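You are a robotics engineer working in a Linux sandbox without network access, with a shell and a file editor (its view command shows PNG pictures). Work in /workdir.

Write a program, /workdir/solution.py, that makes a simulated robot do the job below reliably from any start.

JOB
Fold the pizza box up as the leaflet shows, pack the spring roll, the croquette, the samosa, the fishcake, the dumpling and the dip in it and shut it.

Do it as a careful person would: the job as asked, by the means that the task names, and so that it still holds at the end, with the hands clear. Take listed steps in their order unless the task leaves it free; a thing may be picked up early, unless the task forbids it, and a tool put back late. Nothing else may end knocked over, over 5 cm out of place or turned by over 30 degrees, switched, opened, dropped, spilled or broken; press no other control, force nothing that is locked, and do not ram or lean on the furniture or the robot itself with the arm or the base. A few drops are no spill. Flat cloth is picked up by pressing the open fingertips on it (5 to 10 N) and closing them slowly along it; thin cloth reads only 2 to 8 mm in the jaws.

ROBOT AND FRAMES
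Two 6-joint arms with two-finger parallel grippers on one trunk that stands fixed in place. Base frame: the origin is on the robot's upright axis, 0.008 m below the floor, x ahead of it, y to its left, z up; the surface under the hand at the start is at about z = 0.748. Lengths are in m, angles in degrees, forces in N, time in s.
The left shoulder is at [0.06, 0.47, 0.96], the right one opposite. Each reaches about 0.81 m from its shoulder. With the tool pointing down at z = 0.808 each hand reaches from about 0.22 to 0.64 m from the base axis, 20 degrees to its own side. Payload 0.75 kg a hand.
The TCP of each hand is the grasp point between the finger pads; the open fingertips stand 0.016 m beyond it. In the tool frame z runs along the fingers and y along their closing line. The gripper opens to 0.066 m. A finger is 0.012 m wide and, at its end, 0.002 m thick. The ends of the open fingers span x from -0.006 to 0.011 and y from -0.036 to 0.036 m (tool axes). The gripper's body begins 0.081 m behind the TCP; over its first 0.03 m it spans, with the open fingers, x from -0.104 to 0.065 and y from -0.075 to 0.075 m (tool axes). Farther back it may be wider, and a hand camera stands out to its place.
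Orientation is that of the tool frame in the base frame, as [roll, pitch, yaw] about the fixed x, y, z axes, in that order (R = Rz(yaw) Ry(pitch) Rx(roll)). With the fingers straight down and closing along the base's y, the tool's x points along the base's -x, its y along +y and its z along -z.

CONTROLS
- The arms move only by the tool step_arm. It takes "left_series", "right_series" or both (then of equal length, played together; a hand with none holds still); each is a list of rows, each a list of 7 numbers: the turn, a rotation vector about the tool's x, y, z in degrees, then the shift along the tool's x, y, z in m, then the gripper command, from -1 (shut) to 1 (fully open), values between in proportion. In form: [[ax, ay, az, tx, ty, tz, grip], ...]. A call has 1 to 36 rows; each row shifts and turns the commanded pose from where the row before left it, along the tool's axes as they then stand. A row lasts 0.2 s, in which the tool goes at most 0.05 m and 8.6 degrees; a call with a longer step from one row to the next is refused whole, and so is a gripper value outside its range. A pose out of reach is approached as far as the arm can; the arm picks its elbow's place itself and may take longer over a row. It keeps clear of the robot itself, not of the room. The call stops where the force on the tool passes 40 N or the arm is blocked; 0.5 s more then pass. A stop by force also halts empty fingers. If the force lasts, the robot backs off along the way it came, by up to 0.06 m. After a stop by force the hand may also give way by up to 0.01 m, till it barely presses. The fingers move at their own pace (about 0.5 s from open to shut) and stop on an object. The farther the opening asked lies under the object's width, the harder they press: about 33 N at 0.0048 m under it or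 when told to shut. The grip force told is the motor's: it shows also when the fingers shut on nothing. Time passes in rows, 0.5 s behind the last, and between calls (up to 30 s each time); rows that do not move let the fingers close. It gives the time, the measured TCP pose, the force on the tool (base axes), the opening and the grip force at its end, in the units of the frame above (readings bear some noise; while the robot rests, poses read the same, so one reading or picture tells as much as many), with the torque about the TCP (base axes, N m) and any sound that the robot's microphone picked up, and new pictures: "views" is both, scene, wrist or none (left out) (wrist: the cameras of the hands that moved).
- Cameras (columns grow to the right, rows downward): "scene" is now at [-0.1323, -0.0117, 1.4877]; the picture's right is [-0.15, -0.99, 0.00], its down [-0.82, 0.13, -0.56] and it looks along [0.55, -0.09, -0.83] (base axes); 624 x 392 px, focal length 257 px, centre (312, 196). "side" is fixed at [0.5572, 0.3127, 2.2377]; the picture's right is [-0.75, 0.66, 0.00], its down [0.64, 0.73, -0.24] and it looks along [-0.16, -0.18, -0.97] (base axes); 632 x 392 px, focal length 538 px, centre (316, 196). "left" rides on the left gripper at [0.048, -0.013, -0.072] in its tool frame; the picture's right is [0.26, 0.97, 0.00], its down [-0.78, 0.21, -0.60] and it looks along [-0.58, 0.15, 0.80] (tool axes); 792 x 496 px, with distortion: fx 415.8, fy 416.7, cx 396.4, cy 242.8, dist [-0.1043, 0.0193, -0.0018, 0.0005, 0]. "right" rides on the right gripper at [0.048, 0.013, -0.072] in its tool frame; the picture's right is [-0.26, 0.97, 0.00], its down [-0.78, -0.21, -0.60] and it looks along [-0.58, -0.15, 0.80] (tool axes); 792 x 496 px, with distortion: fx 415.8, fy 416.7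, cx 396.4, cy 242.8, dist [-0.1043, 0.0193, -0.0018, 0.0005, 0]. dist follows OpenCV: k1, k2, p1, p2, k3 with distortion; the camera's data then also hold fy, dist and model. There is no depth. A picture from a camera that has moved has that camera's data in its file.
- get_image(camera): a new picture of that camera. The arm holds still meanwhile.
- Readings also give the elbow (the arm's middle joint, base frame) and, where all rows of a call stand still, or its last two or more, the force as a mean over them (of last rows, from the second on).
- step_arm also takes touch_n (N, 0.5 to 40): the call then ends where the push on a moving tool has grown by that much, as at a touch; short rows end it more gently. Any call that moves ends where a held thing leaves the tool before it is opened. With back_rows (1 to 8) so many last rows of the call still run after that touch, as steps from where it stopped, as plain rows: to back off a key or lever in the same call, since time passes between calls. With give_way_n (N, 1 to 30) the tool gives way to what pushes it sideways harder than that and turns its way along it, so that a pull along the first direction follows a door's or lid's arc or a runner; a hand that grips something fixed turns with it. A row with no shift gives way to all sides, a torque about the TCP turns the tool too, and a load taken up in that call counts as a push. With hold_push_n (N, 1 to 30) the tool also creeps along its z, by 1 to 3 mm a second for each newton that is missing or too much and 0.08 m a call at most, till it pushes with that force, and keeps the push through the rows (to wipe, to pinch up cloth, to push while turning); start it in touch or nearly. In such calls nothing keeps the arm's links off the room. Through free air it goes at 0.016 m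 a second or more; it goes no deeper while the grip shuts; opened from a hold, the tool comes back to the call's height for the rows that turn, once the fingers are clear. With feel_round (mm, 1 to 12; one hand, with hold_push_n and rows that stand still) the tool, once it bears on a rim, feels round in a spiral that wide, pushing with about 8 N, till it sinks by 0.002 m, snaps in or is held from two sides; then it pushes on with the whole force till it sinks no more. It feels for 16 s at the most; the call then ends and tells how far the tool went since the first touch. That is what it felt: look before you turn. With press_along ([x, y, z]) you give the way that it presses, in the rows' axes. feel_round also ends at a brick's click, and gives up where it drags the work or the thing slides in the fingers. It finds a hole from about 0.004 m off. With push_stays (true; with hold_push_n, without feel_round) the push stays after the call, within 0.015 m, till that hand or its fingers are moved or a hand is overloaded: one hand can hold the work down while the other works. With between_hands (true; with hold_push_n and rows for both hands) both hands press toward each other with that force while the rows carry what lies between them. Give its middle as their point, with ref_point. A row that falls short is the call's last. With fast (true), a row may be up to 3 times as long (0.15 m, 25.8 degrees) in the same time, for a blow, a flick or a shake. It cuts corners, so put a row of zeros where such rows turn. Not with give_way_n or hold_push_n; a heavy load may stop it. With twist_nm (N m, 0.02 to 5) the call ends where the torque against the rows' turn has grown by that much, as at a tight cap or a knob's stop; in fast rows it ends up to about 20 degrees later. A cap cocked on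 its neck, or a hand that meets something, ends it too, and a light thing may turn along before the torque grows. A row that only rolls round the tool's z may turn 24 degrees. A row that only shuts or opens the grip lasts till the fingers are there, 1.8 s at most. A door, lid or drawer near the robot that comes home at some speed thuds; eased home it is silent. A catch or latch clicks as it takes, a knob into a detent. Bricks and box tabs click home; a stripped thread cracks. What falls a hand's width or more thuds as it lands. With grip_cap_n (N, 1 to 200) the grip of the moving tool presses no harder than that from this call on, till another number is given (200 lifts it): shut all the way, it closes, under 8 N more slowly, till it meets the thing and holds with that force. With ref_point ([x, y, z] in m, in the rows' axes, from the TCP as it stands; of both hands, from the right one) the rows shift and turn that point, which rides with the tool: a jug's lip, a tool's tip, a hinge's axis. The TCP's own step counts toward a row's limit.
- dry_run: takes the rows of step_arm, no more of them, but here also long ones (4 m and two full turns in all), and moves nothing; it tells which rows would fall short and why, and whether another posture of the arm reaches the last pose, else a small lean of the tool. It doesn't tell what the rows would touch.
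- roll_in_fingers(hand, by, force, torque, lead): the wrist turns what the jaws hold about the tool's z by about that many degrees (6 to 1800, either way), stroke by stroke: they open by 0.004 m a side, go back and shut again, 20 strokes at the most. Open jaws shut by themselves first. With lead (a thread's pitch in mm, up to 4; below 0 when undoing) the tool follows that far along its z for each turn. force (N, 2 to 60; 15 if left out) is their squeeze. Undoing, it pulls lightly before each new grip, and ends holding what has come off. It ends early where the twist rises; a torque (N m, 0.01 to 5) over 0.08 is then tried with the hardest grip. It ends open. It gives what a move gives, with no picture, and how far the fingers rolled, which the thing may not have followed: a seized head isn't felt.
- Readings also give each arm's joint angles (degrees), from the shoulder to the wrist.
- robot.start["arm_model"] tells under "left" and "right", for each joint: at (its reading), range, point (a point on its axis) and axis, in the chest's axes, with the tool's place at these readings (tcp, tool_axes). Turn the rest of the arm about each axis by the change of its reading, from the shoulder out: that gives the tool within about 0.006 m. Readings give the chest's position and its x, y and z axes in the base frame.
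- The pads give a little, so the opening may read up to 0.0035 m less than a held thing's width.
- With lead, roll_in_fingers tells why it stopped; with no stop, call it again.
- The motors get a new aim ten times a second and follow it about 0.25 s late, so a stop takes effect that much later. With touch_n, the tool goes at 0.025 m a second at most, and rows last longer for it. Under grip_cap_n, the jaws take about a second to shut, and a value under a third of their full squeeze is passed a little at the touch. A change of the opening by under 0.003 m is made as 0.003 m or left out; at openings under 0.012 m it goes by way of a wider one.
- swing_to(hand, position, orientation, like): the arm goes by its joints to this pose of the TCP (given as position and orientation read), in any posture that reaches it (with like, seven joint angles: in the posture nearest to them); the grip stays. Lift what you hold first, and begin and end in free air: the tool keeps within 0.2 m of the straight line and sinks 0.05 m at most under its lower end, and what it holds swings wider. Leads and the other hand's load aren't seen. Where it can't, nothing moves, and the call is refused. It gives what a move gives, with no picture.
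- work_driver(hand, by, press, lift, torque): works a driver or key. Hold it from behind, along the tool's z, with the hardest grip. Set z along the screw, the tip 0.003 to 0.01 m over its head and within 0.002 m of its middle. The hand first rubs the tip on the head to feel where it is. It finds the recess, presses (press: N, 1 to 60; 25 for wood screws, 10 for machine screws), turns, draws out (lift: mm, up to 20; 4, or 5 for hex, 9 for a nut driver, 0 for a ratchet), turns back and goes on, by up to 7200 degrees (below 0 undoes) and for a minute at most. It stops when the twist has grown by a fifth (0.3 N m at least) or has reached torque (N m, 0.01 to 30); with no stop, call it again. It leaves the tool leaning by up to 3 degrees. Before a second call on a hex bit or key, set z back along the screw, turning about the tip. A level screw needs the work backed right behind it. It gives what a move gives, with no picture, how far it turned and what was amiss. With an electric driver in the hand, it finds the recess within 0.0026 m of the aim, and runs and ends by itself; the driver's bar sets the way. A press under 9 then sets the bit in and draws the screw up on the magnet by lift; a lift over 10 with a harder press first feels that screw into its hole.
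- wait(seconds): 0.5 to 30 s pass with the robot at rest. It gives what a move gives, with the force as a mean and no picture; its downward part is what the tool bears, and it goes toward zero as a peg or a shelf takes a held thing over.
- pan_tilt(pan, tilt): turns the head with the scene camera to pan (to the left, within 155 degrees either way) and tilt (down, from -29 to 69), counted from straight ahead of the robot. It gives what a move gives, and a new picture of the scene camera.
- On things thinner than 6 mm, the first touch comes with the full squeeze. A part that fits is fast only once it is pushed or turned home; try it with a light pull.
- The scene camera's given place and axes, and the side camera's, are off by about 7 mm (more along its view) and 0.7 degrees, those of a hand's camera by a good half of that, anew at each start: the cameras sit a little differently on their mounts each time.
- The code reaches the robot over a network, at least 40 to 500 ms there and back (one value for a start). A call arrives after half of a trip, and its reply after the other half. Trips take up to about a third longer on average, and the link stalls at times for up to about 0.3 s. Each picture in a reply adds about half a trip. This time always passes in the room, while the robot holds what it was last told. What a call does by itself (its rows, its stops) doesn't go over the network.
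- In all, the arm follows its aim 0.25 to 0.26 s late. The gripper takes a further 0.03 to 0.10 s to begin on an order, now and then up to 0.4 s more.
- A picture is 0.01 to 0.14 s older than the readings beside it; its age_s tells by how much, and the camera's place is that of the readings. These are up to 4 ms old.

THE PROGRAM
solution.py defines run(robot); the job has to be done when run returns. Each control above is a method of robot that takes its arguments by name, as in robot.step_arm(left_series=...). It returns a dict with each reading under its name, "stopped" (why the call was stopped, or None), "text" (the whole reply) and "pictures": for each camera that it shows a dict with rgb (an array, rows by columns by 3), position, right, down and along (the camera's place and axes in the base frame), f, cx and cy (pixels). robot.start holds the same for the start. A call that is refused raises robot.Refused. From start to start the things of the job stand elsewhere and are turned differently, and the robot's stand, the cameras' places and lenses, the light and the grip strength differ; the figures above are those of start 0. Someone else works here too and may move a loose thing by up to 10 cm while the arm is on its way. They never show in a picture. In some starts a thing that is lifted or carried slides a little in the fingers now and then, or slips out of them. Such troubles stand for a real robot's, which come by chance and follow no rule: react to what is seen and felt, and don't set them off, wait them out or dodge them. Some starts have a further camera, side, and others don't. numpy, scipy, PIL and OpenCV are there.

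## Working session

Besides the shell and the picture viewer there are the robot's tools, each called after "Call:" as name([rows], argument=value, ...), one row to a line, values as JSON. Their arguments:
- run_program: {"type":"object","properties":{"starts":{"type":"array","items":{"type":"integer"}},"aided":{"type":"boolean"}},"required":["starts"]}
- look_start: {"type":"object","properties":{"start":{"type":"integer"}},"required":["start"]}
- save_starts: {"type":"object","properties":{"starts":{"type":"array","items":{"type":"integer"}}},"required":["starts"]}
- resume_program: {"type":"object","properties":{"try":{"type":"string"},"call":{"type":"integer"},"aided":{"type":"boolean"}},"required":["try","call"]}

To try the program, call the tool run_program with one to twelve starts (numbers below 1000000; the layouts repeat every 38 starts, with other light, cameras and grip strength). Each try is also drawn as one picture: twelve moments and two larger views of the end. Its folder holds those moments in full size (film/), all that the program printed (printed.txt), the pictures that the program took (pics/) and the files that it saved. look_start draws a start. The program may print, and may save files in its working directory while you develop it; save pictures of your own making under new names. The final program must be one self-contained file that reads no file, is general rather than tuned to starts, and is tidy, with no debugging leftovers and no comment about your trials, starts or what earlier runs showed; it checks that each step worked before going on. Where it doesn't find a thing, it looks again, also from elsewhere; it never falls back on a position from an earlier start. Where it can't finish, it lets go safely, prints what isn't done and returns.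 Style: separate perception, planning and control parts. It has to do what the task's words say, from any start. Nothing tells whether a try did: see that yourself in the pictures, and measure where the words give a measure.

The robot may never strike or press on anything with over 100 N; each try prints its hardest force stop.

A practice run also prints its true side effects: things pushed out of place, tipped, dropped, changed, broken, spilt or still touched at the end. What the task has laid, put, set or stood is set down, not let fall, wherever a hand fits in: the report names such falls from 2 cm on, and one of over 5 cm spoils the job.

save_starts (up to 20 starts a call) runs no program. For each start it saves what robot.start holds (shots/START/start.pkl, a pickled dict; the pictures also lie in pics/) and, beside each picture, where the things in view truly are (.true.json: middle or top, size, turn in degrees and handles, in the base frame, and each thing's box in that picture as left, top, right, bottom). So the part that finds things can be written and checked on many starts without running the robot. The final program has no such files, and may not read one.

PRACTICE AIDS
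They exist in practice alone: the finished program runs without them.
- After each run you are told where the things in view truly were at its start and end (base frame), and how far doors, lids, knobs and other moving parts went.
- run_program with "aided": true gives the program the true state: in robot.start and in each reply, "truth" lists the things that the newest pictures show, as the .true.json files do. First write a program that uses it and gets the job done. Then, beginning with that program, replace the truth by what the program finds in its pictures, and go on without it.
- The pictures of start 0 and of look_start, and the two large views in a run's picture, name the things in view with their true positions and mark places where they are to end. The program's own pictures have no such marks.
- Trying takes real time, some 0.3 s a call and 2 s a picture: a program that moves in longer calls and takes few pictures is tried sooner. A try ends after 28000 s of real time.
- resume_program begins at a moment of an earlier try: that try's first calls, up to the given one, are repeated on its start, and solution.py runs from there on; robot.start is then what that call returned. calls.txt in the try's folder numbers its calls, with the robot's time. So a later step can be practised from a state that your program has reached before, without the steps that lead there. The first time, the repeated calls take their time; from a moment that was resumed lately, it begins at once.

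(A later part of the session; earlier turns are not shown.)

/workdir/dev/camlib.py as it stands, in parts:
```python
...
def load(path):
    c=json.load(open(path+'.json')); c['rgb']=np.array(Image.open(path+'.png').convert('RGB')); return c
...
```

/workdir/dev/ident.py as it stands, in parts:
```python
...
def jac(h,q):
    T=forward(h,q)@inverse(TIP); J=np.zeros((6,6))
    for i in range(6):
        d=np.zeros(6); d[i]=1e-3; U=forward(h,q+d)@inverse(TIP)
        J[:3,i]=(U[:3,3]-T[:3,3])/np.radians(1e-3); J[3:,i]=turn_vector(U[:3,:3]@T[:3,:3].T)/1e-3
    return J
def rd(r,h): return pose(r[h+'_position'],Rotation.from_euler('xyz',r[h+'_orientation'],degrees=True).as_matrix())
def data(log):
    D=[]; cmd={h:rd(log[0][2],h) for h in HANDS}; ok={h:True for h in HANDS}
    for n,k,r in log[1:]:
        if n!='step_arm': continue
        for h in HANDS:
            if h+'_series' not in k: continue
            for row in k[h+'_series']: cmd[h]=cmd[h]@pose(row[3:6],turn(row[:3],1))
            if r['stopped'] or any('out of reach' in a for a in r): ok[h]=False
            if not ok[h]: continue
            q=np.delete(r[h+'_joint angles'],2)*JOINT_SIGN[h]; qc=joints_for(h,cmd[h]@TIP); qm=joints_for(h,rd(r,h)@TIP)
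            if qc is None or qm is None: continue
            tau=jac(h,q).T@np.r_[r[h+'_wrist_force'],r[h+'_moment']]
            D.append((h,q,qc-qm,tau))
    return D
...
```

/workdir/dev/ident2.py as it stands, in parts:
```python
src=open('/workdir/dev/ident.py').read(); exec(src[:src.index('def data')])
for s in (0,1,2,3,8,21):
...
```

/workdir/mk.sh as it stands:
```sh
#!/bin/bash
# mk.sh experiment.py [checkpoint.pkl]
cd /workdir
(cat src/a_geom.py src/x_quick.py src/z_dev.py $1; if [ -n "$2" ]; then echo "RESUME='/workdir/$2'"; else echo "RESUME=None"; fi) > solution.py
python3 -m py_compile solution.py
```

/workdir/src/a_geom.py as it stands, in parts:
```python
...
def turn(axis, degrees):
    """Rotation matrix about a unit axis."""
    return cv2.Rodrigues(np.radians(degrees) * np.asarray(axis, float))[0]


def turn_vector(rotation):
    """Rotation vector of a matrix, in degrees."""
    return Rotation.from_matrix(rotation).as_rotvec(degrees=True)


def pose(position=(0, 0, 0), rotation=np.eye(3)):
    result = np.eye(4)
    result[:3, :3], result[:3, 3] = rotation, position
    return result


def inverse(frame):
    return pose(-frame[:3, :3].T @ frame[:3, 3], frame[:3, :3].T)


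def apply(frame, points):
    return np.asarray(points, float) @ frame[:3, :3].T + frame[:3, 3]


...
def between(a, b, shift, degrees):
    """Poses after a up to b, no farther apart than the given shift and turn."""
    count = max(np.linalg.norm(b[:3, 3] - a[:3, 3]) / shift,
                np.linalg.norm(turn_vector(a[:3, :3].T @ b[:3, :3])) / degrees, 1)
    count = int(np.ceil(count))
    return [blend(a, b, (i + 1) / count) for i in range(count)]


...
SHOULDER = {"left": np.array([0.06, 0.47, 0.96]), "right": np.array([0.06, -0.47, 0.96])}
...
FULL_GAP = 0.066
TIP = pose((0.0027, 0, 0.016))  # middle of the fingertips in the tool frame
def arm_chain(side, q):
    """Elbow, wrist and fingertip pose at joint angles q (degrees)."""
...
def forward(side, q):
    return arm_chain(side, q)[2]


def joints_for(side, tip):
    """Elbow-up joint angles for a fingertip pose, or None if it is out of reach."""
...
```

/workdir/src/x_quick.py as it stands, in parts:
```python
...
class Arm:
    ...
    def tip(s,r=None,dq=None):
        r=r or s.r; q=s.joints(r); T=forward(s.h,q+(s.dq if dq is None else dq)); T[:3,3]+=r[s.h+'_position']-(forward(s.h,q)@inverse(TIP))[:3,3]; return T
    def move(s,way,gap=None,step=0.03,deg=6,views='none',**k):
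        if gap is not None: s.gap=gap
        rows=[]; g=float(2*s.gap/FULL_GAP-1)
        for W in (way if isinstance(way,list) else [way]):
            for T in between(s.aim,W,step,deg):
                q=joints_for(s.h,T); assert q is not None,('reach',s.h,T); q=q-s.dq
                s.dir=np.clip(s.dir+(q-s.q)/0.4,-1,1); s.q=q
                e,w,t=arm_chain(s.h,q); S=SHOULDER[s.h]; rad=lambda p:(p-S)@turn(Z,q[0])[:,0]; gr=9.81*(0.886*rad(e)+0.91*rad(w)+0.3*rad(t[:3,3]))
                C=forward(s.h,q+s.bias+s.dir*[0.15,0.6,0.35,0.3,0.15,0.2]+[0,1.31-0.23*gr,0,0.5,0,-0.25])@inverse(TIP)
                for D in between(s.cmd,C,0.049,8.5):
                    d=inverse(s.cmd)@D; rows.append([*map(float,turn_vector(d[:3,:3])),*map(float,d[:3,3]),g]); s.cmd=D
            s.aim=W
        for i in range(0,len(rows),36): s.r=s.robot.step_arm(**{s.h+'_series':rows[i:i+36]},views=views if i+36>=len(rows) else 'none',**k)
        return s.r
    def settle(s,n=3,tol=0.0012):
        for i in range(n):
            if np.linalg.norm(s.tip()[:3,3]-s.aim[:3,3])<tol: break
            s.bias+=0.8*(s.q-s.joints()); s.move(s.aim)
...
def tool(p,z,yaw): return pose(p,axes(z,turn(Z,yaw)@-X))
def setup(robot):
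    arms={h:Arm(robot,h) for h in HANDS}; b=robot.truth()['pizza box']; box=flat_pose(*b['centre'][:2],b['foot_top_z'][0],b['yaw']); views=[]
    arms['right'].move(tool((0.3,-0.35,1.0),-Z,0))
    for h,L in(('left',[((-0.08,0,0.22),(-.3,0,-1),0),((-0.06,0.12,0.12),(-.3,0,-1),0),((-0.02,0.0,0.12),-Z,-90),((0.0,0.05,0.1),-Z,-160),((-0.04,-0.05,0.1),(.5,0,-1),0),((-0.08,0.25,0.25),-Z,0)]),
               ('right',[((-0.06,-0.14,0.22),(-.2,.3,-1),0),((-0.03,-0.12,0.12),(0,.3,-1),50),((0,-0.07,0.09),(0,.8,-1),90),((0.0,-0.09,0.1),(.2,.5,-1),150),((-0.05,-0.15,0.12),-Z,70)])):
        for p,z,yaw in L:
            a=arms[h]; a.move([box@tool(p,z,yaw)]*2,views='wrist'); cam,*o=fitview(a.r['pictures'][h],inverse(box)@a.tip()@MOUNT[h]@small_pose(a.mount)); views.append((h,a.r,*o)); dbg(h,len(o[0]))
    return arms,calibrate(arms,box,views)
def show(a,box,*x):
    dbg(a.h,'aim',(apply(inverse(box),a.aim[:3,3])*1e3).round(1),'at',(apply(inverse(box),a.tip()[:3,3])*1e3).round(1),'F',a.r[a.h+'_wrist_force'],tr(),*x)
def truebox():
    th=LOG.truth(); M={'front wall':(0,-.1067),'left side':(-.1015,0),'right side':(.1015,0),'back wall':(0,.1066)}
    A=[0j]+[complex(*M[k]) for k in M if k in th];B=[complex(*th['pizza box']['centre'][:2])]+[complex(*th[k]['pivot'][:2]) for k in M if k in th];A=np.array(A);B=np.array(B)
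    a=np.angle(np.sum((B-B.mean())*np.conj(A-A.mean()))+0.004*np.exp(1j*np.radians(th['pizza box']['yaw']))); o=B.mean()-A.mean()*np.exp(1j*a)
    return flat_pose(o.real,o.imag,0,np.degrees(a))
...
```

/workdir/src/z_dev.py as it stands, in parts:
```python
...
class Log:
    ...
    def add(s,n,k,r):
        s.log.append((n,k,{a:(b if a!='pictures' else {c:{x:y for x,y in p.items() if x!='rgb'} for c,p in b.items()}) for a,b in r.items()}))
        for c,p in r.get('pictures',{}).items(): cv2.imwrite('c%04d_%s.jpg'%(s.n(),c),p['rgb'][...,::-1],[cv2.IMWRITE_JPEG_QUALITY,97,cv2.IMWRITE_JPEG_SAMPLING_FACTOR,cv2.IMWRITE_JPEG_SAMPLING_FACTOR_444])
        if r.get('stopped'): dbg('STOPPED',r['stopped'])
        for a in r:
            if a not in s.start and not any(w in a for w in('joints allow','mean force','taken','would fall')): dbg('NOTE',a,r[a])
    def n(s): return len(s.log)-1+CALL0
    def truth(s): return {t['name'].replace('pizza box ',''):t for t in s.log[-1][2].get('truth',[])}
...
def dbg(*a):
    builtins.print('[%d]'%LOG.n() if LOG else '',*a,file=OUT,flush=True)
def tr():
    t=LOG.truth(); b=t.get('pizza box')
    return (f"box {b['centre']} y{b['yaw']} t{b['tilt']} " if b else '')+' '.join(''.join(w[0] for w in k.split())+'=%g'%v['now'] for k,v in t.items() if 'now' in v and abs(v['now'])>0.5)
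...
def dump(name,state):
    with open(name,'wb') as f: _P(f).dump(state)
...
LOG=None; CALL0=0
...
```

View /tmp/m.png

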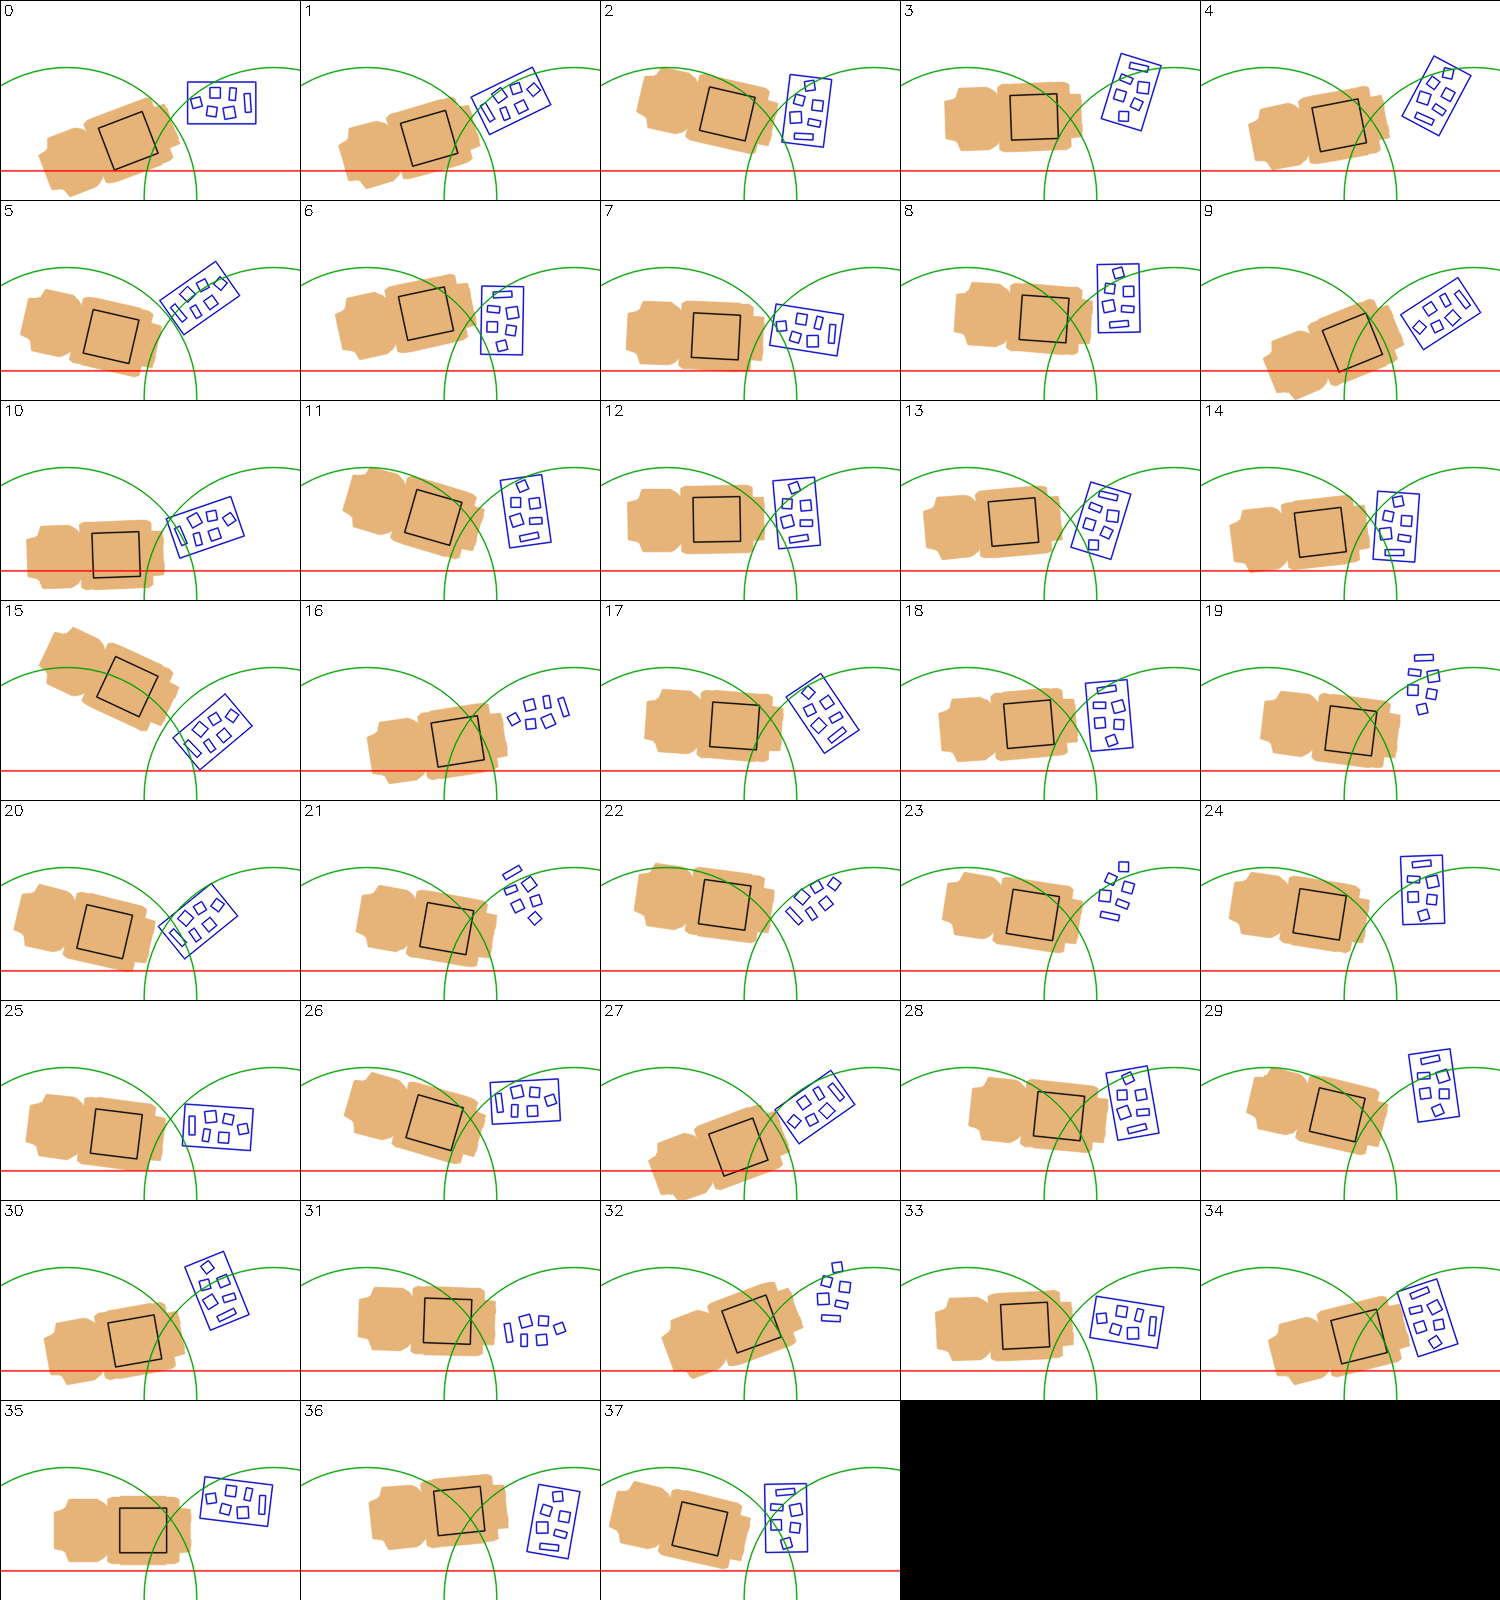

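```bash
cd /workdir; cat > dev/e10.py <<'EOF'
def main(robot,state):
    out=[]
    for h,pts in (('left',((0.35,0.2,0.95),(0.5,0.15,0.9),(0.3,0.4,0.95))),('right',((0.35,-0.2,0.95),))):
        r=robot.start; cmd=pose(np.array(r[h+'_position'])+[0,0,0.011],tool(Z,-Z,0)[:3,:3])
        def go(q):
            nonlocal cmd
            rows=[]
            for D in between(cmd,forward(h,q)@inverse(TIP),0.04,8):
                d=inverse(cmd)@D; rows.append([*map(float,turn_vector(d[:3,:3])),*map(float,d[:3,3]),1.0]); cmd=D
            r=robot.step_arm(**{h+'_series':rows}); out.append((h,q.copy(),r))
        for p in pts:
            q0=joints_for(h,tool(p,-Z,0)); go(q0)
            for s in (2,4,3.7,3.4,3,2.5,2,1,0,0.3,0.6,1,1.5,2,3,3): go(q0+s*np.array([1,-1,1,1,1,1]))
        go(joints_for(h,tool((0.3,0.3 if h=='left' else -0.3,1.0),-Z,0)))
    pickle.dump(out,open('id.pkl','wb'))
    r=robot.step_arm(right_series=[[0,0,0,0.01,0,-0.01,1]]*3,touch_n=0.5); dbg(r['text'][:900])
    r=robot.step_arm(right_series=[[0,0,0,0,0,0,1]]*3); dbg(r['right_position'])
EOF
./mk.sh dev/e10.py
```

```text
(no output)
```

Call:
run_program(starts=[8], aided=true)

```text
start 8: the program ran to its end; ended at 65 s after 72 calls; force stops 0; side effects: none; picture: runs/012_start8/film.png
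truly, at the start (base frame, m): pizza box middle [0.416, 0.12, 0.745], turned -4.0 degrees; spring roll middle [0.392, -0.221, 0.765], turned -85.0 degrees; pizza box inside top [0.416, 0.122, 0.746], turned -4.0 degrees; croquette middle [0.461, -0.26, 0.766], turned -94.0 degrees; samosa middle [0.474, -0.174, 0.763], turned -79.0 degrees; fishcake middle [0.541, -0.264, 0.762], turned -89.0 degrees; dumpling middle [0.554, -0.179, 0.766], turned -97.0 degrees; dip middle [0.625, -0.218, 0.769], turned -74.0 degrees; pizza box left front ear middle [0.28, -0.002, 0.745], turned to -0.0 degrees (shut 90.0, open 0.0); pizza box left side middle [0.289, 0.13, 0.745], turned to 0.0 degrees (shut 90.0, open 0.0); pizza box front wall middle [0.406, -0.012, 0.745], turned to -0.0 degrees (shut 90.0, open 0.0); chopping board middle [0.51, -0.219, 0.748], turned -89.0 degrees; pizza box wall top middle [0.404, -0.04, 0.745], turned to -0.0 degrees (shut 90.0, open 0.0); pizza box inner wall middle [0.402, -0.069, 0.745], turned to 0.0 degrees (shut 90.0, open 0.0); pizza box left back ear middle [0.3, 0.261, 0.745], turned to 0.0 degrees (shut 90.0, open 0.0); pizza box right front ear middle [0.533, -0.022, 0.745], turned to -0.0 degrees (shut 90.0, open 0.0)
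truly, at the end (base frame, m): pizza box middle [0.416, 0.12, 0.745], turned -4.0 degrees; spring roll middle [0.392, -0.221, 0.765], turned -85.0 degrees; pizza box inside top [0.416, 0.122, 0.746], turned -4.0 degrees; croquette middle [0.461, -0.26, 0.766], turned -94.0 degrees; samosa middle [0.474, -0.174, 0.763], turned -79.0 degrees; fishcake middle [0.541, -0.264, 0.762], turned -89.0 degrees; dumpling middle [0.554, -0.179, 0.766], turned -97.0 degrees; dip middle [0.625, -0.218, 0.769], turned -74.0 degrees; pizza box left back ear middle [0.3, 0.261, 0.745], turned to 0.0 degrees (shut 90.0, open 0.0); pizza box left lid wing middle [0.319, 0.391, 0.745], turned to 0.0 degrees (shut 90.0, open 0.0); pizza box back wall middle [0.426, 0.252, 0.745], turned to -0.0 degrees (shut 90.0, open 0.0); pizza box lid middle [0.436, 0.379, 0.745], turned to 0.0 degrees (shut 90.0, open 0.0); pizza box left side middle [0.289, 0.13, 0.745], turned to 0.0 degrees (shut 90.0, open 0.0); chopping board middle [0.51, -0.219, 0.748], turned -89.0 degrees; pizza box lid flap middle [0.445, 0.501, 0.745], turned to 0.0 degrees (shut 90.0, open 0.0); pizza box right back ear middle [0.553, 0.242, 0.745], turned to 0.0 degrees (shut 90.0, open 0.0)
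truly, parts that move: pizza box left front ear turns from 90 (shut) to 0 (open) degrees: -0 at the start, -0 to -0 on the way, -0 at the end; pizza box left side turns from 90 (shut) to 0 (open) degrees: 0 at the start, 0 to 0 on the way, 0 at the end; pizza box front wall turns from 90 (shut) to 0 (open) degrees: -0 at the start, -0 to -0 on the way, -0 at the end; pizza box wall top turns from 90 (shut) to 0 (open) degrees: -0 at the start, -0 to -0 on the way, -0 at the end; pizza box inner wall turns from 90 (shut) to 0 (open) degrees: 0 at the start, 0 to 0 on the way, 0 at the end; pizza box left back ear turns from 90 (shut) to 0 (open) degrees: 0 at the start, 0 to 0 on the way, 0 at the end; pizza box right front ear turns from 90 (shut) to 0 (open) degrees: -0 at the start, -0 to -0 on the way, -0 at the end; pizza box back wall turns from 90 (shut) to 0 (open) degrees: -0 at the start, -0 to -0 on the way, -0 at the end
```

```bash
cd /workdir; D=$(ls -d runs/* | tail -1); cat $D/out.txt; cat > dev/ident3.py <<EOF
src=open('/workdir/dev/ident.py').read(); exec(src[:src.index('def data')])
np.set_printoptions(precision=2,suppress=True,linewidth=200)
for i,(h,qc,r) in enumerate(pickle.load(open('$D/id.pkl','rb'))[:51]):
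    q=joints_for(h,rd(r,h)@TIP); tau=jac(h,q).T@np.r_[r[h+'_wrist_force'],r[h+'_moment']]
    if i%17==0: print(q)
    if i<17 or i%17 in(2,9,15): print(i%17,qc-q,-tau)
EOF
python3 dev/ident3.py
```

```text
[71] STOPPED stopped in row 1 (right hand): the force on the tool changed by as much as was asked; the commanded pose now lies on the row's line, as far along as the tool got
[71] NOTE stopped in row 1 (right hand) the force on the tool changed by as much as was asked; the commanded pose now lies on the row's line, as far along as the tool got
[71] clock: 64.0
left_position: [0.3003, 0.3027, 1.0065]
left_orientation: [179.3, -1.0, 179.7]
left_wrist_force: [1.2, -1.3, -0.3]
left_moment: [0.01, 0.03, -0.02]
left_finger_gap: 0.066
left_finger_force: 0.0
left_joint angles: [34.9, -10.6, 0.0, 112.1, 0.0, 79.8, 34.6]
left_elbow: [0.0631, 0.468, 1.266]
right_position: [0.3042, -0.2999, 1.0093]
right_orientation: [-179.7, -0.9, -179.9]
right_wrist_force: [-0.9, -0.7, 1.0]
right_moment: [0.03, 0.06, -0.02]
right_finger_gap: 0.066
right_finger_force: 0.1
right_joint angles: [34.7, -10.1, 0.0, 111.0, 0.2, 80.0, 34.5]
right_elbow: [0.0651, -0.466, 1.2659]
right joints allow a turn about the tool's z of: [140.0, -210.0]
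chest position: [-0.0001, -0.0001, 0.9599]
chest axes: [[1.0, 0.0, 0.0], [0.0, 1.0, 0.0], [0.0, 0.0, 1.0]]
stopped in row 1 (right hand): the force on the tool changed by as much as was asked; the commanded pose now lies on the 
[72] [0.3042, -0.3, 1.0093]
[-42.68  11.2   95.95  -0.07  74.7  -42.65]
0 [-0.01 -1.52 -0.16  0.07 -0.17 -0.04] [0.11 0.05 2.   0.11 1.36 0.06]
1 [-0.16 -1.41 -0.46  0.31  0.53 -0.24] [0.28 0.09 1.79 0.28 1.23 0.12]
2 [ 0.2  -1.47 -0.27  0.03  0.77  0.23] [-0.13  0.11  1.87 -0.01  1.23  0.09]
3 [-0.16 -1.17 -0.61 -0.07  0.42 -0.19] [-0.11 -0.42 -0.06 -0.03  0.24  0.02]
4 [-0.48 -0.89 -0.88  0.17  0.27 -0.45] [-0.04 -0.3  -0.64 -0.01 -0.28  0.02]
5 [-0.61 -0.5  -0.94  0.15  0.2  -0.75] [-0.07 -0.4  -1.99 -0.08 -1.23 -0.1 ]
6 [-0.59 -0.56 -0.89  0.15 -0.08 -0.85] [ 0.11 -0.34 -1.91  0.   -1.18 -0.09]
7 [-0.39 -0.45 -1.14 -0.02  0.15 -0.7 ] [-0.11 -0.4  -2.02 -0.14 -1.23 -0.11]
8 [-0.28 -0.31 -1.08 -0.13  0.13 -0.8 ] [-0.2  -0.18 -0.95 -0.15 -0.62 -0.1 ]
9 [-0.19 -0.36 -0.89 -0.16 -0.37 -0.56] [-0.17 -0.52 -2.1  -0.17 -1.24 -0.07]
10 [ 0.13 -0.71 -0.5   0.14 -0.11 -0.14] [ 0.33  0.17 -0.21  0.2  -0.19  0.01]
11 [ 0.27 -1.04 -0.23  0.21  0.04  0.06] [ 0.35 -0.01  1.42  0.24  1.01  0.05]
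12 [ 0.35 -1.22 -0.43  0.04  0.08  0.19] [-0.07  0.02  1.93  0.03  1.37  0.06]
13 [ 0.08 -1.27 -0.42  0.33  0.23  0.06] [-0.01 -0.05  1.89  0.09  1.42  0.09]
14 [ 0.09 -1.48 -0.16  0.29  0.02 -0.22] [ 0.28 -0.29  0.99  0.25  0.88  0.1 ]
15 [ 0.11 -1.4  -0.39  0.19  0.22  0.16] [0.26 0.07 1.74 0.26 1.19 0.12]
16 [ 0.08 -1.39 -0.37  0.25  0.12  0.  ] [-0.06  0.39  2.31  0.03  1.43  0.1 ]
[-36.41  42.69  54.24   0.18  84.69 -36.22]
2 [ 0.23 -2.44  0.41  0.5   0.1  -0.01] [0.46 0.77 2.77 0.22 2.29 0.05]
9 [-0.21 -0.39 -1.47  0.05  0.06 -0.63] [-0.22 -1.2  -2.81 -0.11 -2.16 -0.05]
15 [ 0.33 -2.19  0.08  0.23 -0.17  0.4 ] [-0.09  0.34  2.54 -0.    2.28  0.08]
[-15.7  -16.02 126.2   -0.1   70.52 -15.66]
2 [-0.11 -0.86  0.29  0.29 -0.12 -0.24] [0.29 0.22 1.53 0.3  0.91 0.11]
9 [-0.97 -0.23 -0.68  0.02 -0.33 -1.28] [-0.26 -0.58 -1.79 -0.35 -0.86 -0.08]
15 [ 0.28 -1.    0.15  0.1   0.15 -0.01] [0.07 0.08 1.06 0.14 0.65 0.07]
```

```bash
cd /workdir; python3 - <<'EOF'
s=open('src/x_quick.py').read()
i=s.index("    def move(s,way"); j=s.index("    def settle")
s=s[:i]+'''    def move(s,way,gap=None,step=0.03,deg=6,views='none',push=None,at=None,**k):
        if gap is not None: s.gap=gap
        rows=[]; g=float(2*s.gap/FULL_GAP-1); F0=getattr(s,'F',np.zeros(3)); s.F=F0 if push is None else np.array(push,float)*np.ones(3); path=[]
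        for W in (way if isinstance(way,list) else [way]): path+=between(s.aim,W,step,deg); s.aim=W
        for n,T in enumerate(path):
                F=F0+(s.F-F0)*(n+1)/len(path)
                q=joints_for(s.h,T); assert q is not None,('reach',s.h,T); p=np.zeros(3) if at is None else at
                J=np.array([apply(forward(s.h,q+1e-3*e),p)-apply(T,p) for e in np.eye(6)])/np.radians(1e-3); q=q-s.dq
                off=np.degrees(J@F/[80,240,215,80,100,20])
                s.dir=np.clip(s.dir+(q-s.q)/0.4,-1,1); s.q=q
                e,w,t=arm_chain(s.h,q); S=SHOULDER[s.h]; rad=lambda p:(p-S)@turn(Z,q[0])[:,0]; gr=9.81*(0.886*rad(e)+0.91*rad(w)+0.3*rad(t[:3,3]))
                C=forward(s.h,q+off+s.bias+s.dir*[0.15,0.6,0.35,0.3,0.15,0.2]+[0,1.31-0.23*gr,0,0.5,0,-0.25])@inverse(TIP)
                for D in between(s.cmd,C,0.049,8.5):
                    d=inverse(s.cmd)@D; rows.append([*map(float,turn_vector(d[:3,:3])),*map(float,d[:3,3]),g]); s.cmd=D
        for i in range(0,len(rows),36): s.r=s.robot.step_arm(**{s.h+'_series':rows[i:i+36]},views=views if i+36>=len(rows) else 'none',**k)
        return s.r
'''+s[j:]
open('src/x_quick.py','w').write(s)
s=open('src/z_dev.py').read()
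s=s.replace("'taken','would fall')","'taken','would fall','stops so far','stopped in')")
open('src/z_dev.py','w').write(s)
EOF
cat > dev/e11.py <<'EOF'
def main(robot,state):
    arms,box=state or setup(robot); L,R=arms['left'],arms['right']
    off=box@inverse(truebox())
    R.move(tool((0.3,-0.15,0.9),(0,0.3,-1),70))
    for a,hp,u,w,cap,yaw,d,bs in((L,(0.0,0.36),Y,0.043,8,0,0.016,(10,20,30,40,50)),(L,(0.1015,0.07),X,0.0514,8,-90,0.011,(10,20,30)),(L,(-0.0965,0.28),-X,0.0445,8,-90,0.015,(10,20,30,40))):
        robot.get_image(camera='scene'); box=off@truebox(); ax=np.cross(u,Z); h=a.h
        def P(z,b,g):
            Rm=turn(ax,b)@tool(Z,-Z,yaw)[:3,:3]
            return box@pose(np.array([*hp,z])-u*d+turn(ax,b)@u*g/2,Rm)
        at=-(w+d)/2*u@tool(Z,-Z,yaw)[:3,:3]
        gap=lambda:a.r[h+'_finger_gap']
        def B(*x):
            T=inverse(box)@a.tip(); y=T[:3,1]*np.sign(T[:3,1]@u); g=gap(); i=T[:3,3]-y*g/2-[*hp,0]; o=i+y*g
            dbg(*x,'roll %.1f in %.1f %.1f out %.1f %.1f gap %.1f f %.1f'%(np.degrees(np.arcsin(y[2])),i@u*1e3,i[2]*1e3,o@u*1e3,o[2]*1e3,g*1e3,a.r[h+'_finger_force']),np.round(a.r[h+'_wrist_force']).astype(int),'M %.2f'%(np.array(a.r[h+'_moment'])@ax),tr().split(' t',1)[-1])
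        a.move(P(0.08,-3,0.066),gap=0.066); a.move(P(0.015,-3,0.066),views='wrist'); a.settle(); B()
        Z0=0.003
        a.move(P(Z0,-3,0.066),step=0.005); a.move([a.aim]*3,push=-20*Z,at=at/2); B()
        a.move([P(Z0,-3,w+d)]*2,gap=0,grip_cap_n=cap,at=at); B('sq')
        for b in bs: a.move(P(Z0,b,gap()-0.002),deg=4,at=at,views='wrist' if b==bs[-1] else 'none'); B(b)
        a.move(P(Z0,b,0.066),gap=0.066,views='wrist',at=at); B('open')
        a.move([a.aim]*2,push=0)
        a.move(P(0.08,b,0.066)); a.move(P(0.1,0,0.066)); show(a,box)
        for i in range(2): robot.wait(seconds=20); dbg(tr())
EOF
./mk.sh dev/e11.py runs/006_start8/ck_cal.pkl
```

```text
(no output)
```

Call:
resume_program(try="006_start8", call=12, aided=true)

```text
start 8: the program ran to its end; ended at 231 s after 58 calls; force stops 0; side effects: none; picture: runs/013_start8/film.png
truly, at the start (base frame, m): pizza box middle [0.416, 0.12, 0.745], turned -4.0 degrees; spring roll middle [0.392, -0.221, 0.765], turned -85.0 degrees; pizza box inside top [0.416, 0.122, 0.746], turned -4.0 degrees; croquette middle [0.461, -0.26, 0.766], turned -94.0 degrees; samosa middle [0.474, -0.174, 0.763], turned -79.0 degrees; fishcake middle [0.541, -0.264, 0.762], turned -89.0 degrees; dumpling middle [0.554, -0.179, 0.766], turned -97.0 degrees; dip middle [0.625, -0.218, 0.769], turned -74.0 degrees; pizza box left front ear middle [0.28, -0.002, 0.745], turned to -0.0 degrees (shut 90.0, open 0.0); pizza box left side middle [0.289, 0.13, 0.745], turned to 0.0 degrees (shut 90.0, open 0.0); pizza box front wall middle [0.406, -0.012, 0.745], turned to -0.0 degrees (shut 90.0, open 0.0); chopping board middle [0.51, -0.219, 0.748], turned -89.0 degrees; pizza box wall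 top middle [0.404, -0.04, 0.745], turned to -0.0 degrees (shut 90.0, open 0.0); pizza box inner wall middle [0.402, -0.069, 0.745], turned to 0.0 degrees (shut 90.0, open 0.0); pizza box left back ear middle [0.3, 0.261, 0.745], turned to 0.0 degrees (shut 90.0, open 0.0); pizza box right front ear middle [0.533, -0.022, 0.745], turned to -0.0 degrees (shut 90.0, open 0.0)
truly, at the end (base frame, m): pizza box middle [0.424, 0.11, 0.745], turned -8.0 degrees; spring roll middle [0.392, -0.221, 0.765], turned -85.0 degrees; pizza box inside top [0.424, 0.112, 0.746], turned -8.0 degrees; croquette middle [0.461, -0.26, 0.766], turned -94.0 degrees; samosa middle [0.474, -0.174, 0.763], turned -79.0 degrees; fishcake middle [0.541, -0.264, 0.762], turned -89.0 degrees; dumpling middle [0.554, -0.179, 0.766], turned -97.0 degrees; dip middle [0.625, -0.218, 0.769], turned -74.0 degrees; pizza box left lid wing middle [0.346, 0.387, 0.745], turned to 0.3 degrees (shut 90.0, open 0.0); pizza box lid middle [0.461, 0.367, 0.745], turned to 0.0 degrees (shut 90.0, open 0.0); pizza box left back ear middle [0.317, 0.259, 0.745], turned to 0.3 degrees (shut 90.0, open 0.0); pizza box lid flap middle [0.479, 0.488, 0.745], turned to 0.2 degrees (shut 90.0, open 0.0); pizza box inner wall middle [0.396, -0.077, 0.745], turned to 0.0 degrees (shut 90.0, open 0.0); pizza box wall top middle [0.4, -0.049, 0.745], turned to 0.0 degrees (shut 90.0, open 0.0); pizza box left front ear middle [0.279, -0.003, 0.745], turned to 1.0 degrees (shut 90.0, open 0.0); pizza box back wall middle [0.443, 0.241, 0.745], turned to -0.0 degrees (shut 90.0, open 0.0)
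truly, parts that move: pizza box left front ear turns from 90 (shut) to 0 (open) degrees: -0 at the start, -0 to 1.3 on the way, 1 at the end; pizza box left side turns from 90 (shut) to 0 (open) degrees: 0 at the start, 0 to 0 on the way, 0 at the end; pizza box front wall turns from 90 (shut) to 0 (open) degrees: -0 at the start, -0 to 0.3 on the way, 0.1 at the end; pizza box wall top turns from 90 (shut) to 0 (open) degrees: -0 at the start, -0 to -0 on the way, 0 at the end; pizza box inner wall turns from 90 (shut) to 0 (open) degrees: 0 at the start, 0 to 0 on the way, 0 at the end; pizza box left back ear turns from 90 (shut) to 0 (open) degrees: 0 at the start, 0 to 0.3 on the way, 0.3 at the end; pizza box right front ear turns from 90 (shut) to 0 (open) degrees: -0 at the start, -0 to 0.6 on the way, 0.6 at the end; pizza box left lid wing turns from 90 (shut) to 0 (open) degrees: 0 at the start, 0 to 0.3 on the way, 0.3 at the end
```

```bash
cd /workdir; cat $(ls -d runs/* | tail -1)/out.txt
```

```text
[19] roll -3.1 in -17.2 11.0 out 48.7 7.4 gap 66.0 f 0.1 [ 5  1 -3] M 0.02 0 
[21] roll -2.9 in -16.4 3.3 out 49.3 -0.0 gap 65.8 f 0.0 [ 1  1 19] M 0.63 0 
[22] sq roll -2.7 in -13.6 3.1 out 48.5 0.2 gap 62.2 f 4.7 [ 1  4 17] M 0.06 0 
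[23] 10 roll 10.2 in -5.9 3.9 out 26.5 9.7 gap 32.9 f 0.7 [ 2 -1  2] M 0.01 0 
[24] 20 roll 20.6 in 1.1 3.7 out 1.1 3.7 gap 0.0 f 8.0 [-2  2  7] M 0.10 0 
[25] 30 roll 30.7 in -6.6 3.7 out -6.6 3.7 gap 0.0 f 7.4 [-7  6 14] M 0.07 0 
[26] 40 roll 40.1 in -10.8 3.6 out -10.8 3.6 gap 0.0 f 7.6 [-6  5 14] M 0.03 0 
[27] 50 roll 50.0 in -12.5 3.7 out -12.5 3.7 gap 0.0 f 7.3 [-6  6 13] M 0.09 0 
[28] open roll 49.4 in -19.7 4.5 out 22.6 53.8 gap 65.0 f 0.0 [ 6 -1  4] M 0.04 0 
[31] left aim [  0. 377. 100.] at [  0.2 379.7 107. ] F [-4.1, -0.3, -1.3] box [0.421, 0.11, 0.745] y-6.0 t0 lfe=1.3
[32] box [0.421, 0.11, 0.745] y-6.0 t0 lfe=1.3
[33] box [0.421, 0.11, 0.745] y-6.0 t0 lfe=1.3
[39] roll -3.7 in -15.3 11.2 out 50.6 6.9 gap 66.0 f 0.0 [-10   6   2] M 0.03 0 rfe=0.6 lfe=1.3
[41] roll -3.1 in -12.1 2.4 out 52.6 -1.1 gap 64.8 f 0.0 [ 4 -2 26] M 0.78 0 rfe=0.6 lfe=1.3
[42] sq roll -2.8 in -10.9 2.5 out 51.5 -0.5 gap 62.4 f 7.8 [10 -5 16] M -0.52 0 rfe=0.6 lfe=1.3
[43] 10 roll 10.1 in -10.6 2.9 out 50.4 13.8 gap 61.9 f 6.5 [ 8 -5 15] M -0.63 0 rs=15.2 rfe=0.6 lfe=1.3
[44] 20 roll 19.2 in -7.7 3.3 out 28.1 15.7 gap 37.9 f 0.1 [ 2 -1 17] M -0.34 0 rfe=0.6 lfe=1.2
[45] 30 roll 29.1 in -2.7 3.4 out -2.7 3.4 gap 0.0 f 23.3 [ 4 -2  9] M 0.16 0 rfe=0.6
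[46] open roll 29.7 in -15.1 3.4 out 41.0 35.4 gap 64.6 f 0.0 [-5  4 25] M -0.52 0 rfe=0.6
[49] left aim [123.5  70.  100. ] at [120.5  70.9  97.7] F [-11.2, 7.5, -0.6] box [0.416, 0.113, 0.745] y-7.0 t0 lfe=1.1 rfe=0.6
[50] box [0.416, 0.113, 0.745] y-7.0 t0 lfe=1.1 rfe=0.6
[51] box [0.416, 0.113, 0.745] y-7.0 t0 lfe=1.1 rfe=0.6
[57] roll -3.2 in -14.1 14.1 out 51.8 10.4 gap 66.0 f 0.2 [ 2  0 -3] M 0.12 0 lfe=1.1
[59] roll -4.1 in -16.7 6.4 out 48.2 1.8 gap 65.0 f 0.1 [ 3  1 18] M 0.36 0 lfe=1.1
[60] sq roll -2.4 in -6.9 3.9 out 47.7 1.7 gap 54.7 f 8.2 [-6  1 25] M 0.00 0 lfe=1.1
[61] 10 roll 10.0 in -4.8 4.2 out 31.3 10.6 gap 36.7 f 0.1 [-2 -1  7] M -0.24 0 
[62] 20 roll 20.2 in 3.3 5.7 out 6.7 7.0 gap 3.6 f 0.0 [-3  0  2] M 0.06 0 
[63] 30 roll 30.0 in -9.2 4.1 out -9.2 4.1 gap 0.0 f 9.3 [-8  1  8] M 0.00 0 
[64] 40 roll 39.9 in -12.4 3.9 out -12.4 3.9 gap 0.0 f 9.6 [-10   1  13] M 0.04 0 
[65] open roll 37.3 in -23.6 4.9 out 28.8 44.7 gap 65.8 f 0.1 [ 8 -2  4] M -0.20 0 lfe=1
[68] left aim [-114.5  280.   100. ] at [-112.   281.4  105.4] F [4.5, 0.0, -1.6] box [0.424, 0.11, 0.745] y-8.0 t0 lfe=1
[69] box [0.424, 0.11, 0.745] y-8.0 t0 lfe=1
[70] box [0.424, 0.11, 0.745] y-8.0 t0 lfe=1
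```

```bash
cd /workdir; cat > dev/e12.py <<'EOF'
def main(robot,state):
    arms,box=state or setup(robot); L,R=arms['left'],arms['right']
    off=box@inverse(truebox())
    R.move(tool((0.3,-0.15,0.9),(0,0.3,-1),70))
    for cap,N in((12,22),(18,27)):
      for a,name,hp,u,w,yaw,d,bm in((L,'lid flap',(0.0,0.36),Y,0.043,0,0.018,50),(L,'right side',(0.1015,0.07),X,0.0514,-90,0.011,32)):
        robot.get_image(camera='scene'); box=off@truebox(); ax=np.cross(u,Z); h=a.h
        def P(z,b,g):
            Rm=turn(ax,b)@tool(Z,-Z,yaw)[:3,:3]
            return box@pose(np.array([*hp,z])-u*d+turn(ax,b)@u*g/2,Rm)
        at=-(w+d)/2*u@tool(Z,-Z,yaw)[:3,:3]
        gap=lambda:a.r[h+'_finger_gap']
        def B(*x):
            T=inverse(box)@a.tip(); y=T[:3,1]*np.sign(T[:3,1]@u); g=gap(); i=T[:3,3]-y*g/2-[*hp,0]; o=i+y*g; th=LOG.truth().get(name,{}).get('now',-99)
            dbg(*x,'roll %.1f in %.1f %.1f out %.1f %.1f gap %.1f f %.1f'%(np.degrees(np.arcsin(y[2])),i@u*1e3,i[2]*1e3,o@u*1e3,o[2]*1e3,g*1e3,a.r[h+'_finger_force']),np.round(a.r[h+'_wrist_force']).astype(int),'M %.2f'%(np.array(a.r[h+'_moment'])@ax),th,'slip %.1f'%(o[2]*1e3-w*1e3*np.sin(np.radians(th))))
            return th
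        a.move(P(0.08,-2.5,0.066),gap=0.066); a.move(P(0.015,-2.5,0.066),views='wrist'); a.settle()
        if B()>3: continue
        Z0=0.003
        a.move(P(Z0,-2.5,0.066),step=0.005); a.move([a.aim]*3,push=-N*Z,at=at); B()
        a.move([P(Z0,-2.5,w+d)]*2,gap=0,grip_cap_n=cap,at=at); B('sq')
        for b in range(2,bm+1,4):
            a.move(P(Z0,b,gap()-0.0005),deg=4,at=at); B(b)
            if a.r[h+'_finger_force']<2: break
        a.move(P(Z0,b,0.066),gap=0.066,at=at,push=0); B('open')
        a.move(P(0.08,b,0.066)); a.move(P(0.1,0,0.066)); dbg(tr())
EOF
./mk.sh dev/e12.py runs/006_start8/ck_cal.pkl
```

```text
(no output)
```

Call:
resume_program(try="006_start8", call=12, aided=true)

```text
start 8: the program ran to its end; ended at 117 s after 63 calls; force stops 0; side effects: none; picture: runs/014_start8/film.png
truly, at the start (base frame, m): pizza box middle [0.416, 0.12, 0.745], turned -4.0 degrees; spring roll middle [0.392, -0.221, 0.765], turned -85.0 degrees; pizza box inside top [0.416, 0.122, 0.746], turned -4.0 degrees; croquette middle [0.461, -0.26, 0.766], turned -94.0 degrees; samosa middle [0.474, -0.174, 0.763], turned -79.0 degrees; fishcake middle [0.541, -0.264, 0.762], turned -89.0 degrees; dumpling middle [0.554, -0.179, 0.766], turned -97.0 degrees; dip middle [0.625, -0.218, 0.769], turned -74.0 degrees; pizza box left front ear middle [0.28, -0.002, 0.745], turned to -0.0 degrees (shut 90.0, open 0.0); pizza box left side middle [0.289, 0.13, 0.745], turned to 0.0 degrees (shut 90.0, open 0.0); pizza box front wall middle [0.406, -0.012, 0.745], turned to -0.0 degrees (shut 90.0, open 0.0); chopping board middle [0.51, -0.219, 0.748], turned -89.0 degrees; pizza box wall top middle [0.404, -0.04, 0.745], turned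 to -0.0 degrees (shut 90.0, open 0.0); pizza box inner wall middle [0.402, -0.069, 0.745], turned to 0.0 degrees (shut 90.0, open 0.0); pizza box left back ear middle [0.3, 0.261, 0.745], turned to 0.0 degrees (shut 90.0, open 0.0); pizza box right front ear middle [0.533, -0.022, 0.745], turned to -0.0 degrees (shut 90.0, open 0.0)
truly, at the end (base frame, m): pizza box middle [0.399, 0.1, 0.745], turned -5.0 degrees; spring roll middle [0.392, -0.222, 0.765], turned -85.0 degrees; pizza box inside top [0.399, 0.101, 0.746], turned -5.0 degrees; croquette middle [0.461, -0.261, 0.766], turned -94.0 degrees; samosa middle [0.474, -0.174, 0.763], turned -79.0 degrees; fishcake middle [0.541, -0.264, 0.762], turned -89.0 degrees; dumpling middle [0.554, -0.179, 0.766], turned -97.0 degrees; dip middle [0.625, -0.218, 0.769], turned -74.0 degrees; pizza box right side middle [0.525, 0.09, 0.748], turned to 7.1 degrees (shut 90.0, open 0.0); pizza box right back ear middle [0.535, 0.221, 0.748], turned to -0.0 degrees (shut 90.0, open 0.0); pizza box back wall middle [0.409, 0.232, 0.745], turned to 0.0 degrees (shut 90.0, open 0.0); pizza box inner wall middle [0.384, -0.089, 0.745], turned to 0.0 degrees (shut 90.0, open 0.0); pizza box wall top middle [0.386, -0.061, 0.745], turned to 0.0 degrees (shut 90.0, open 0.0); pizza box left front ear middle [0.262, -0.022, 0.745], turned to 0.0 degrees (shut 90.0, open 0.0); pizza box front wall middle [0.388, -0.032, 0.745], turned to 0.1 degrees (shut 90.0, open 0.0); pizza box right front ear middle [0.515, -0.042, 0.748], turned to -0.0 degrees (shut 90.0, open 0.0)
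truly, parts that move: pizza box left front ear turns from 90 (shut) to 0 (open) degrees: -0 at the start, -0 to -0 on the way, 0 at the end; pizza box left side turns from 90 (shut) to 0 (open) degrees: 0 at the start, 0 to 0 on the way, 0 at the end; pizza box front wall turns from 90 (shut) to 0 (open) degrees: -0 at the start, -0 to 0.1 on the way, 0.1 at the end; pizza box wall top turns from 90 (shut) to 0 (open) degrees: -0 at the start, -0 to -0 on the way, 0 at the end; pizza box inner wall turns from 90 (shut) to 0 (open) degrees: 0 at the start, 0 to 0 on the way, 0 at the end; pizza box left back ear turns from 90 (shut) to 0 (open) degrees: 0 at the start, 0 to 0 on the way, 0 at the end; pizza box right front ear turns from 90 (shut) to 0 (open) degrees: -0 at the start, -0 to -0 on the way, -0 at the end; pizza box left lid wing turns from 90 (shut) to 0 (open) degrees: 0 at the start, 0 to 0 on the way, 0 at the end
```

```bash
cd /workdir; cat $(ls -d runs/* | tail -1)/out.txt
```

```text
[19] roll -2.4 in -18.0 10.6 out 47.9 7.9 gap 66.0 f 0.1 [ 2  1 -3] M -0.02 0.0 slip 7.9
[21] roll -2.2 in -17.0 2.7 out 48.7 0.2 gap 65.8 f 0.1 [ 3  2 21] M -0.71 0.0 slip 0.2
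[22] sq roll -2.3 in -17.0 2.8 out 44.2 0.4 gap 61.2 f 9.6 [ 1  2 17] M -0.53 0.1 slip 0.3
[23] 2 roll 2.3 in -17.1 3.2 out 43.8 5.6 gap 61.0 f 10.2 [6 0 8] M -0.39 6.8 slip 0.5
[24] 6 roll 6.5 in -14.3 3.2 out 43.2 9.7 gap 57.8 f 9.5 [6 2 8] M -0.36 12.1 slip 0.7
[25] 10 roll 10.4 in -12.0 3.4 out 32.8 11.6 gap 45.6 f 0.1 [5 0 4] M -0.09 0.0 slip 11.6
[26] open roll 10.7 in -18.0 8.9 out 46.3 21.0 gap 65.5 f 0.1 [-1 -1 -4] M -0.02 0.0 slip 21.0
[28] box [0.416, 0.115, 0.745] y-4.0 t0 
[34] roll -2.7 in -12.3 10.9 out 53.2 7.7 gap 65.5 f 0.1 [ 5 -3  0] M -0.04 0.0 slip 7.7
[36] roll -2.2 in -11.0 2.4 out 54.4 -0.1 gap 65.5 f 0.1 [-2  1 24] M -0.58 0.0 slip -0.1
[37] sq roll -2.3 in -11.0 2.5 out 49.9 0.0 gap 61.0 f 10.5 [ 7 -3 22] M -0.68 0.4 slip -0.3
[38] 2 roll 2.7 in -10.9 2.7 out 49.8 5.5 gap 60.7 f 10.1 [ 7 -4 18] M -0.66 6.6 slip -0.4
[39] 6 roll 6.7 in -10.9 2.6 out 49.2 9.6 gap 60.5 f 9.1 [ 7 -5 16] M -0.49 11.4 slip -0.5
[40] 10 roll 10.7 in -11.0 2.8 out 48.1 14.1 gap 60.2 f 9.9 [ 5 -4 16] M -0.44 16.3 slip -0.4
[41] 14 roll 13.4 in -7.1 2.9 out 28.4 11.4 gap 36.5 f 0.2 [-1  0 18] M -0.30 1.2 slip 10.3
[42] open roll 14.4 in -11.2 6.5 out 52.7 23.0 gap 66.0 f 0.0 [-5  3  1] M 0.03 1.2 slip 21.9
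[44] box [0.411, 0.118, 0.745] y-4.0 t0 rs=1.2
[50] roll -2.5 in -16.9 13.0 out 49.1 10.2 gap 66.0 f 0.1 [ 0  1 -3] M -0.03 0.0 slip 10.2
[52] roll -2.4 in -17.3 3.0 out 48.4 0.3 gap 65.8 f 0.1 [ 0  3 19] M -0.67 0.0 slip 0.3
[53] sq roll -2.5 in -17.2 2.7 out 44.0 0.1 gap 61.2 f 15.5 [ 0  2 22] M -0.54 0.1 slip 0.0
[54] 2 roll 2.6 in -8.2 3.0 out 39.8 5.2 gap 48.0 f 4.8 [0 2 7] M -0.16 5.5 slip 1.1
[55] 6 roll 6.7 in -2.2 3.6 out 13.3 5.4 gap 15.6 f 0.0 [2 0 2] M 0.03 1.0 slip 4.6
[56] open roll 6.7 in -18.8 9.6 out 46.2 17.3 gap 65.5 f 0.1 [ 0  0 -4] M 0.00 0.1 slip 17.2
[58] box [0.407, 0.095, 0.745] y-4.0 t0 
[64] roll -3.1 in -13.1 13.9 out 52.3 10.3 gap 65.5 f 0.0 [-11   6   1] M 0.07 1.2 slip 9.3
[66] roll -2.8 in -11.8 2.5 out 54.1 -0.7 gap 66.0 f 1.0 [ 4 -3 29] M -1.04 1.2 slip -1.8
[67] sq roll -3.1 in -10.9 2.5 out 51.4 -0.9 gap 62.4 f 15.7 [ 2 -2 24] M -0.58 1.3 slip -2.1
[68] 2 roll 1.8 in -11.0 2.8 out 51.2 4.8 gap 62.2 f 16.7 [ 8 -7 20] M -0.70 7.4 slip -1.8
[69] 6 roll 5.5 in -10.9 2.8 out 50.7 8.7 gap 61.9 f 14.9 [ 7 -5 22] M -0.87 12.0 slip -2.0
[70] 10 roll 9.6 in -10.7 2.9 out 49.8 13.1 gap 61.4 f 15.6 [ 7 -5 22] M -0.81 17.1 slip -2.0
[71] 14 roll 13.4 in -10.8 2.9 out 48.7 17.1 gap 61.2 f 15.2 [ 5 -5 23] M -0.90 21.8 slip -2.0
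[72] 18 roll 17.8 in -3.4 2.9 out 37.2 16.0 gap 42.7 f 0.0 [ 3 -2 22] M -0.33 7.1 slip 9.7
[73] open roll 17.9 in -11.4 3.4 out 51.3 23.8 gap 66.0 f 0.0 [-2  2 -1] M 0.07 7.1 slip 17.4
[75] box [0.399, 0.1, 0.745] y-5.0 t0 rs=7.1
```

```bash
cd /workdir; cat > dev/e13.py <<'EOF'
def main(robot,state):
    out=[]; rng=np.random.default_rng(1)
    for h,pts in (('left',((0.35,0.2,0.85),(0.5,0.2,0.85),(0.33,0.45,0.85))),):
        r=robot.start; cmd=pose(np.array(r[h+'_position'])+[0,0,0.011],tool(Z,-Z,0)[:3,:3])
        def go(qs):
            nonlocal cmd
            rows=[]
            for q in qs:
              for D in between(cmd,forward(h,q)@inverse(TIP),0.04,8):
                d=inverse(cmd)@D; rows.append([*map(float,turn_vector(d[:3,:3])),*map(float,d[:3,3]),1.0]); cmd=D
            r=robot.step_arm(**{h+'_series':rows}); out.append((h,np.array(qs),r))
        for p in pts:
            q0=joints_for(h,tool(p,-Z,0)); go([q0]); q=q0
            for i in range(70):
                q1=q+(q0-q)*0.15+rng.normal(size=6)*rng.choice([0.4,1.0,2.0]); n=rng.choice([1,3,8]); go(np.linspace(q,q1,n+1)[1:]); q=q1
    pickle.dump(out,open('id.pkl','wb'))
EOF
./mk.sh dev/e13.py
```

```text
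(no output)
```

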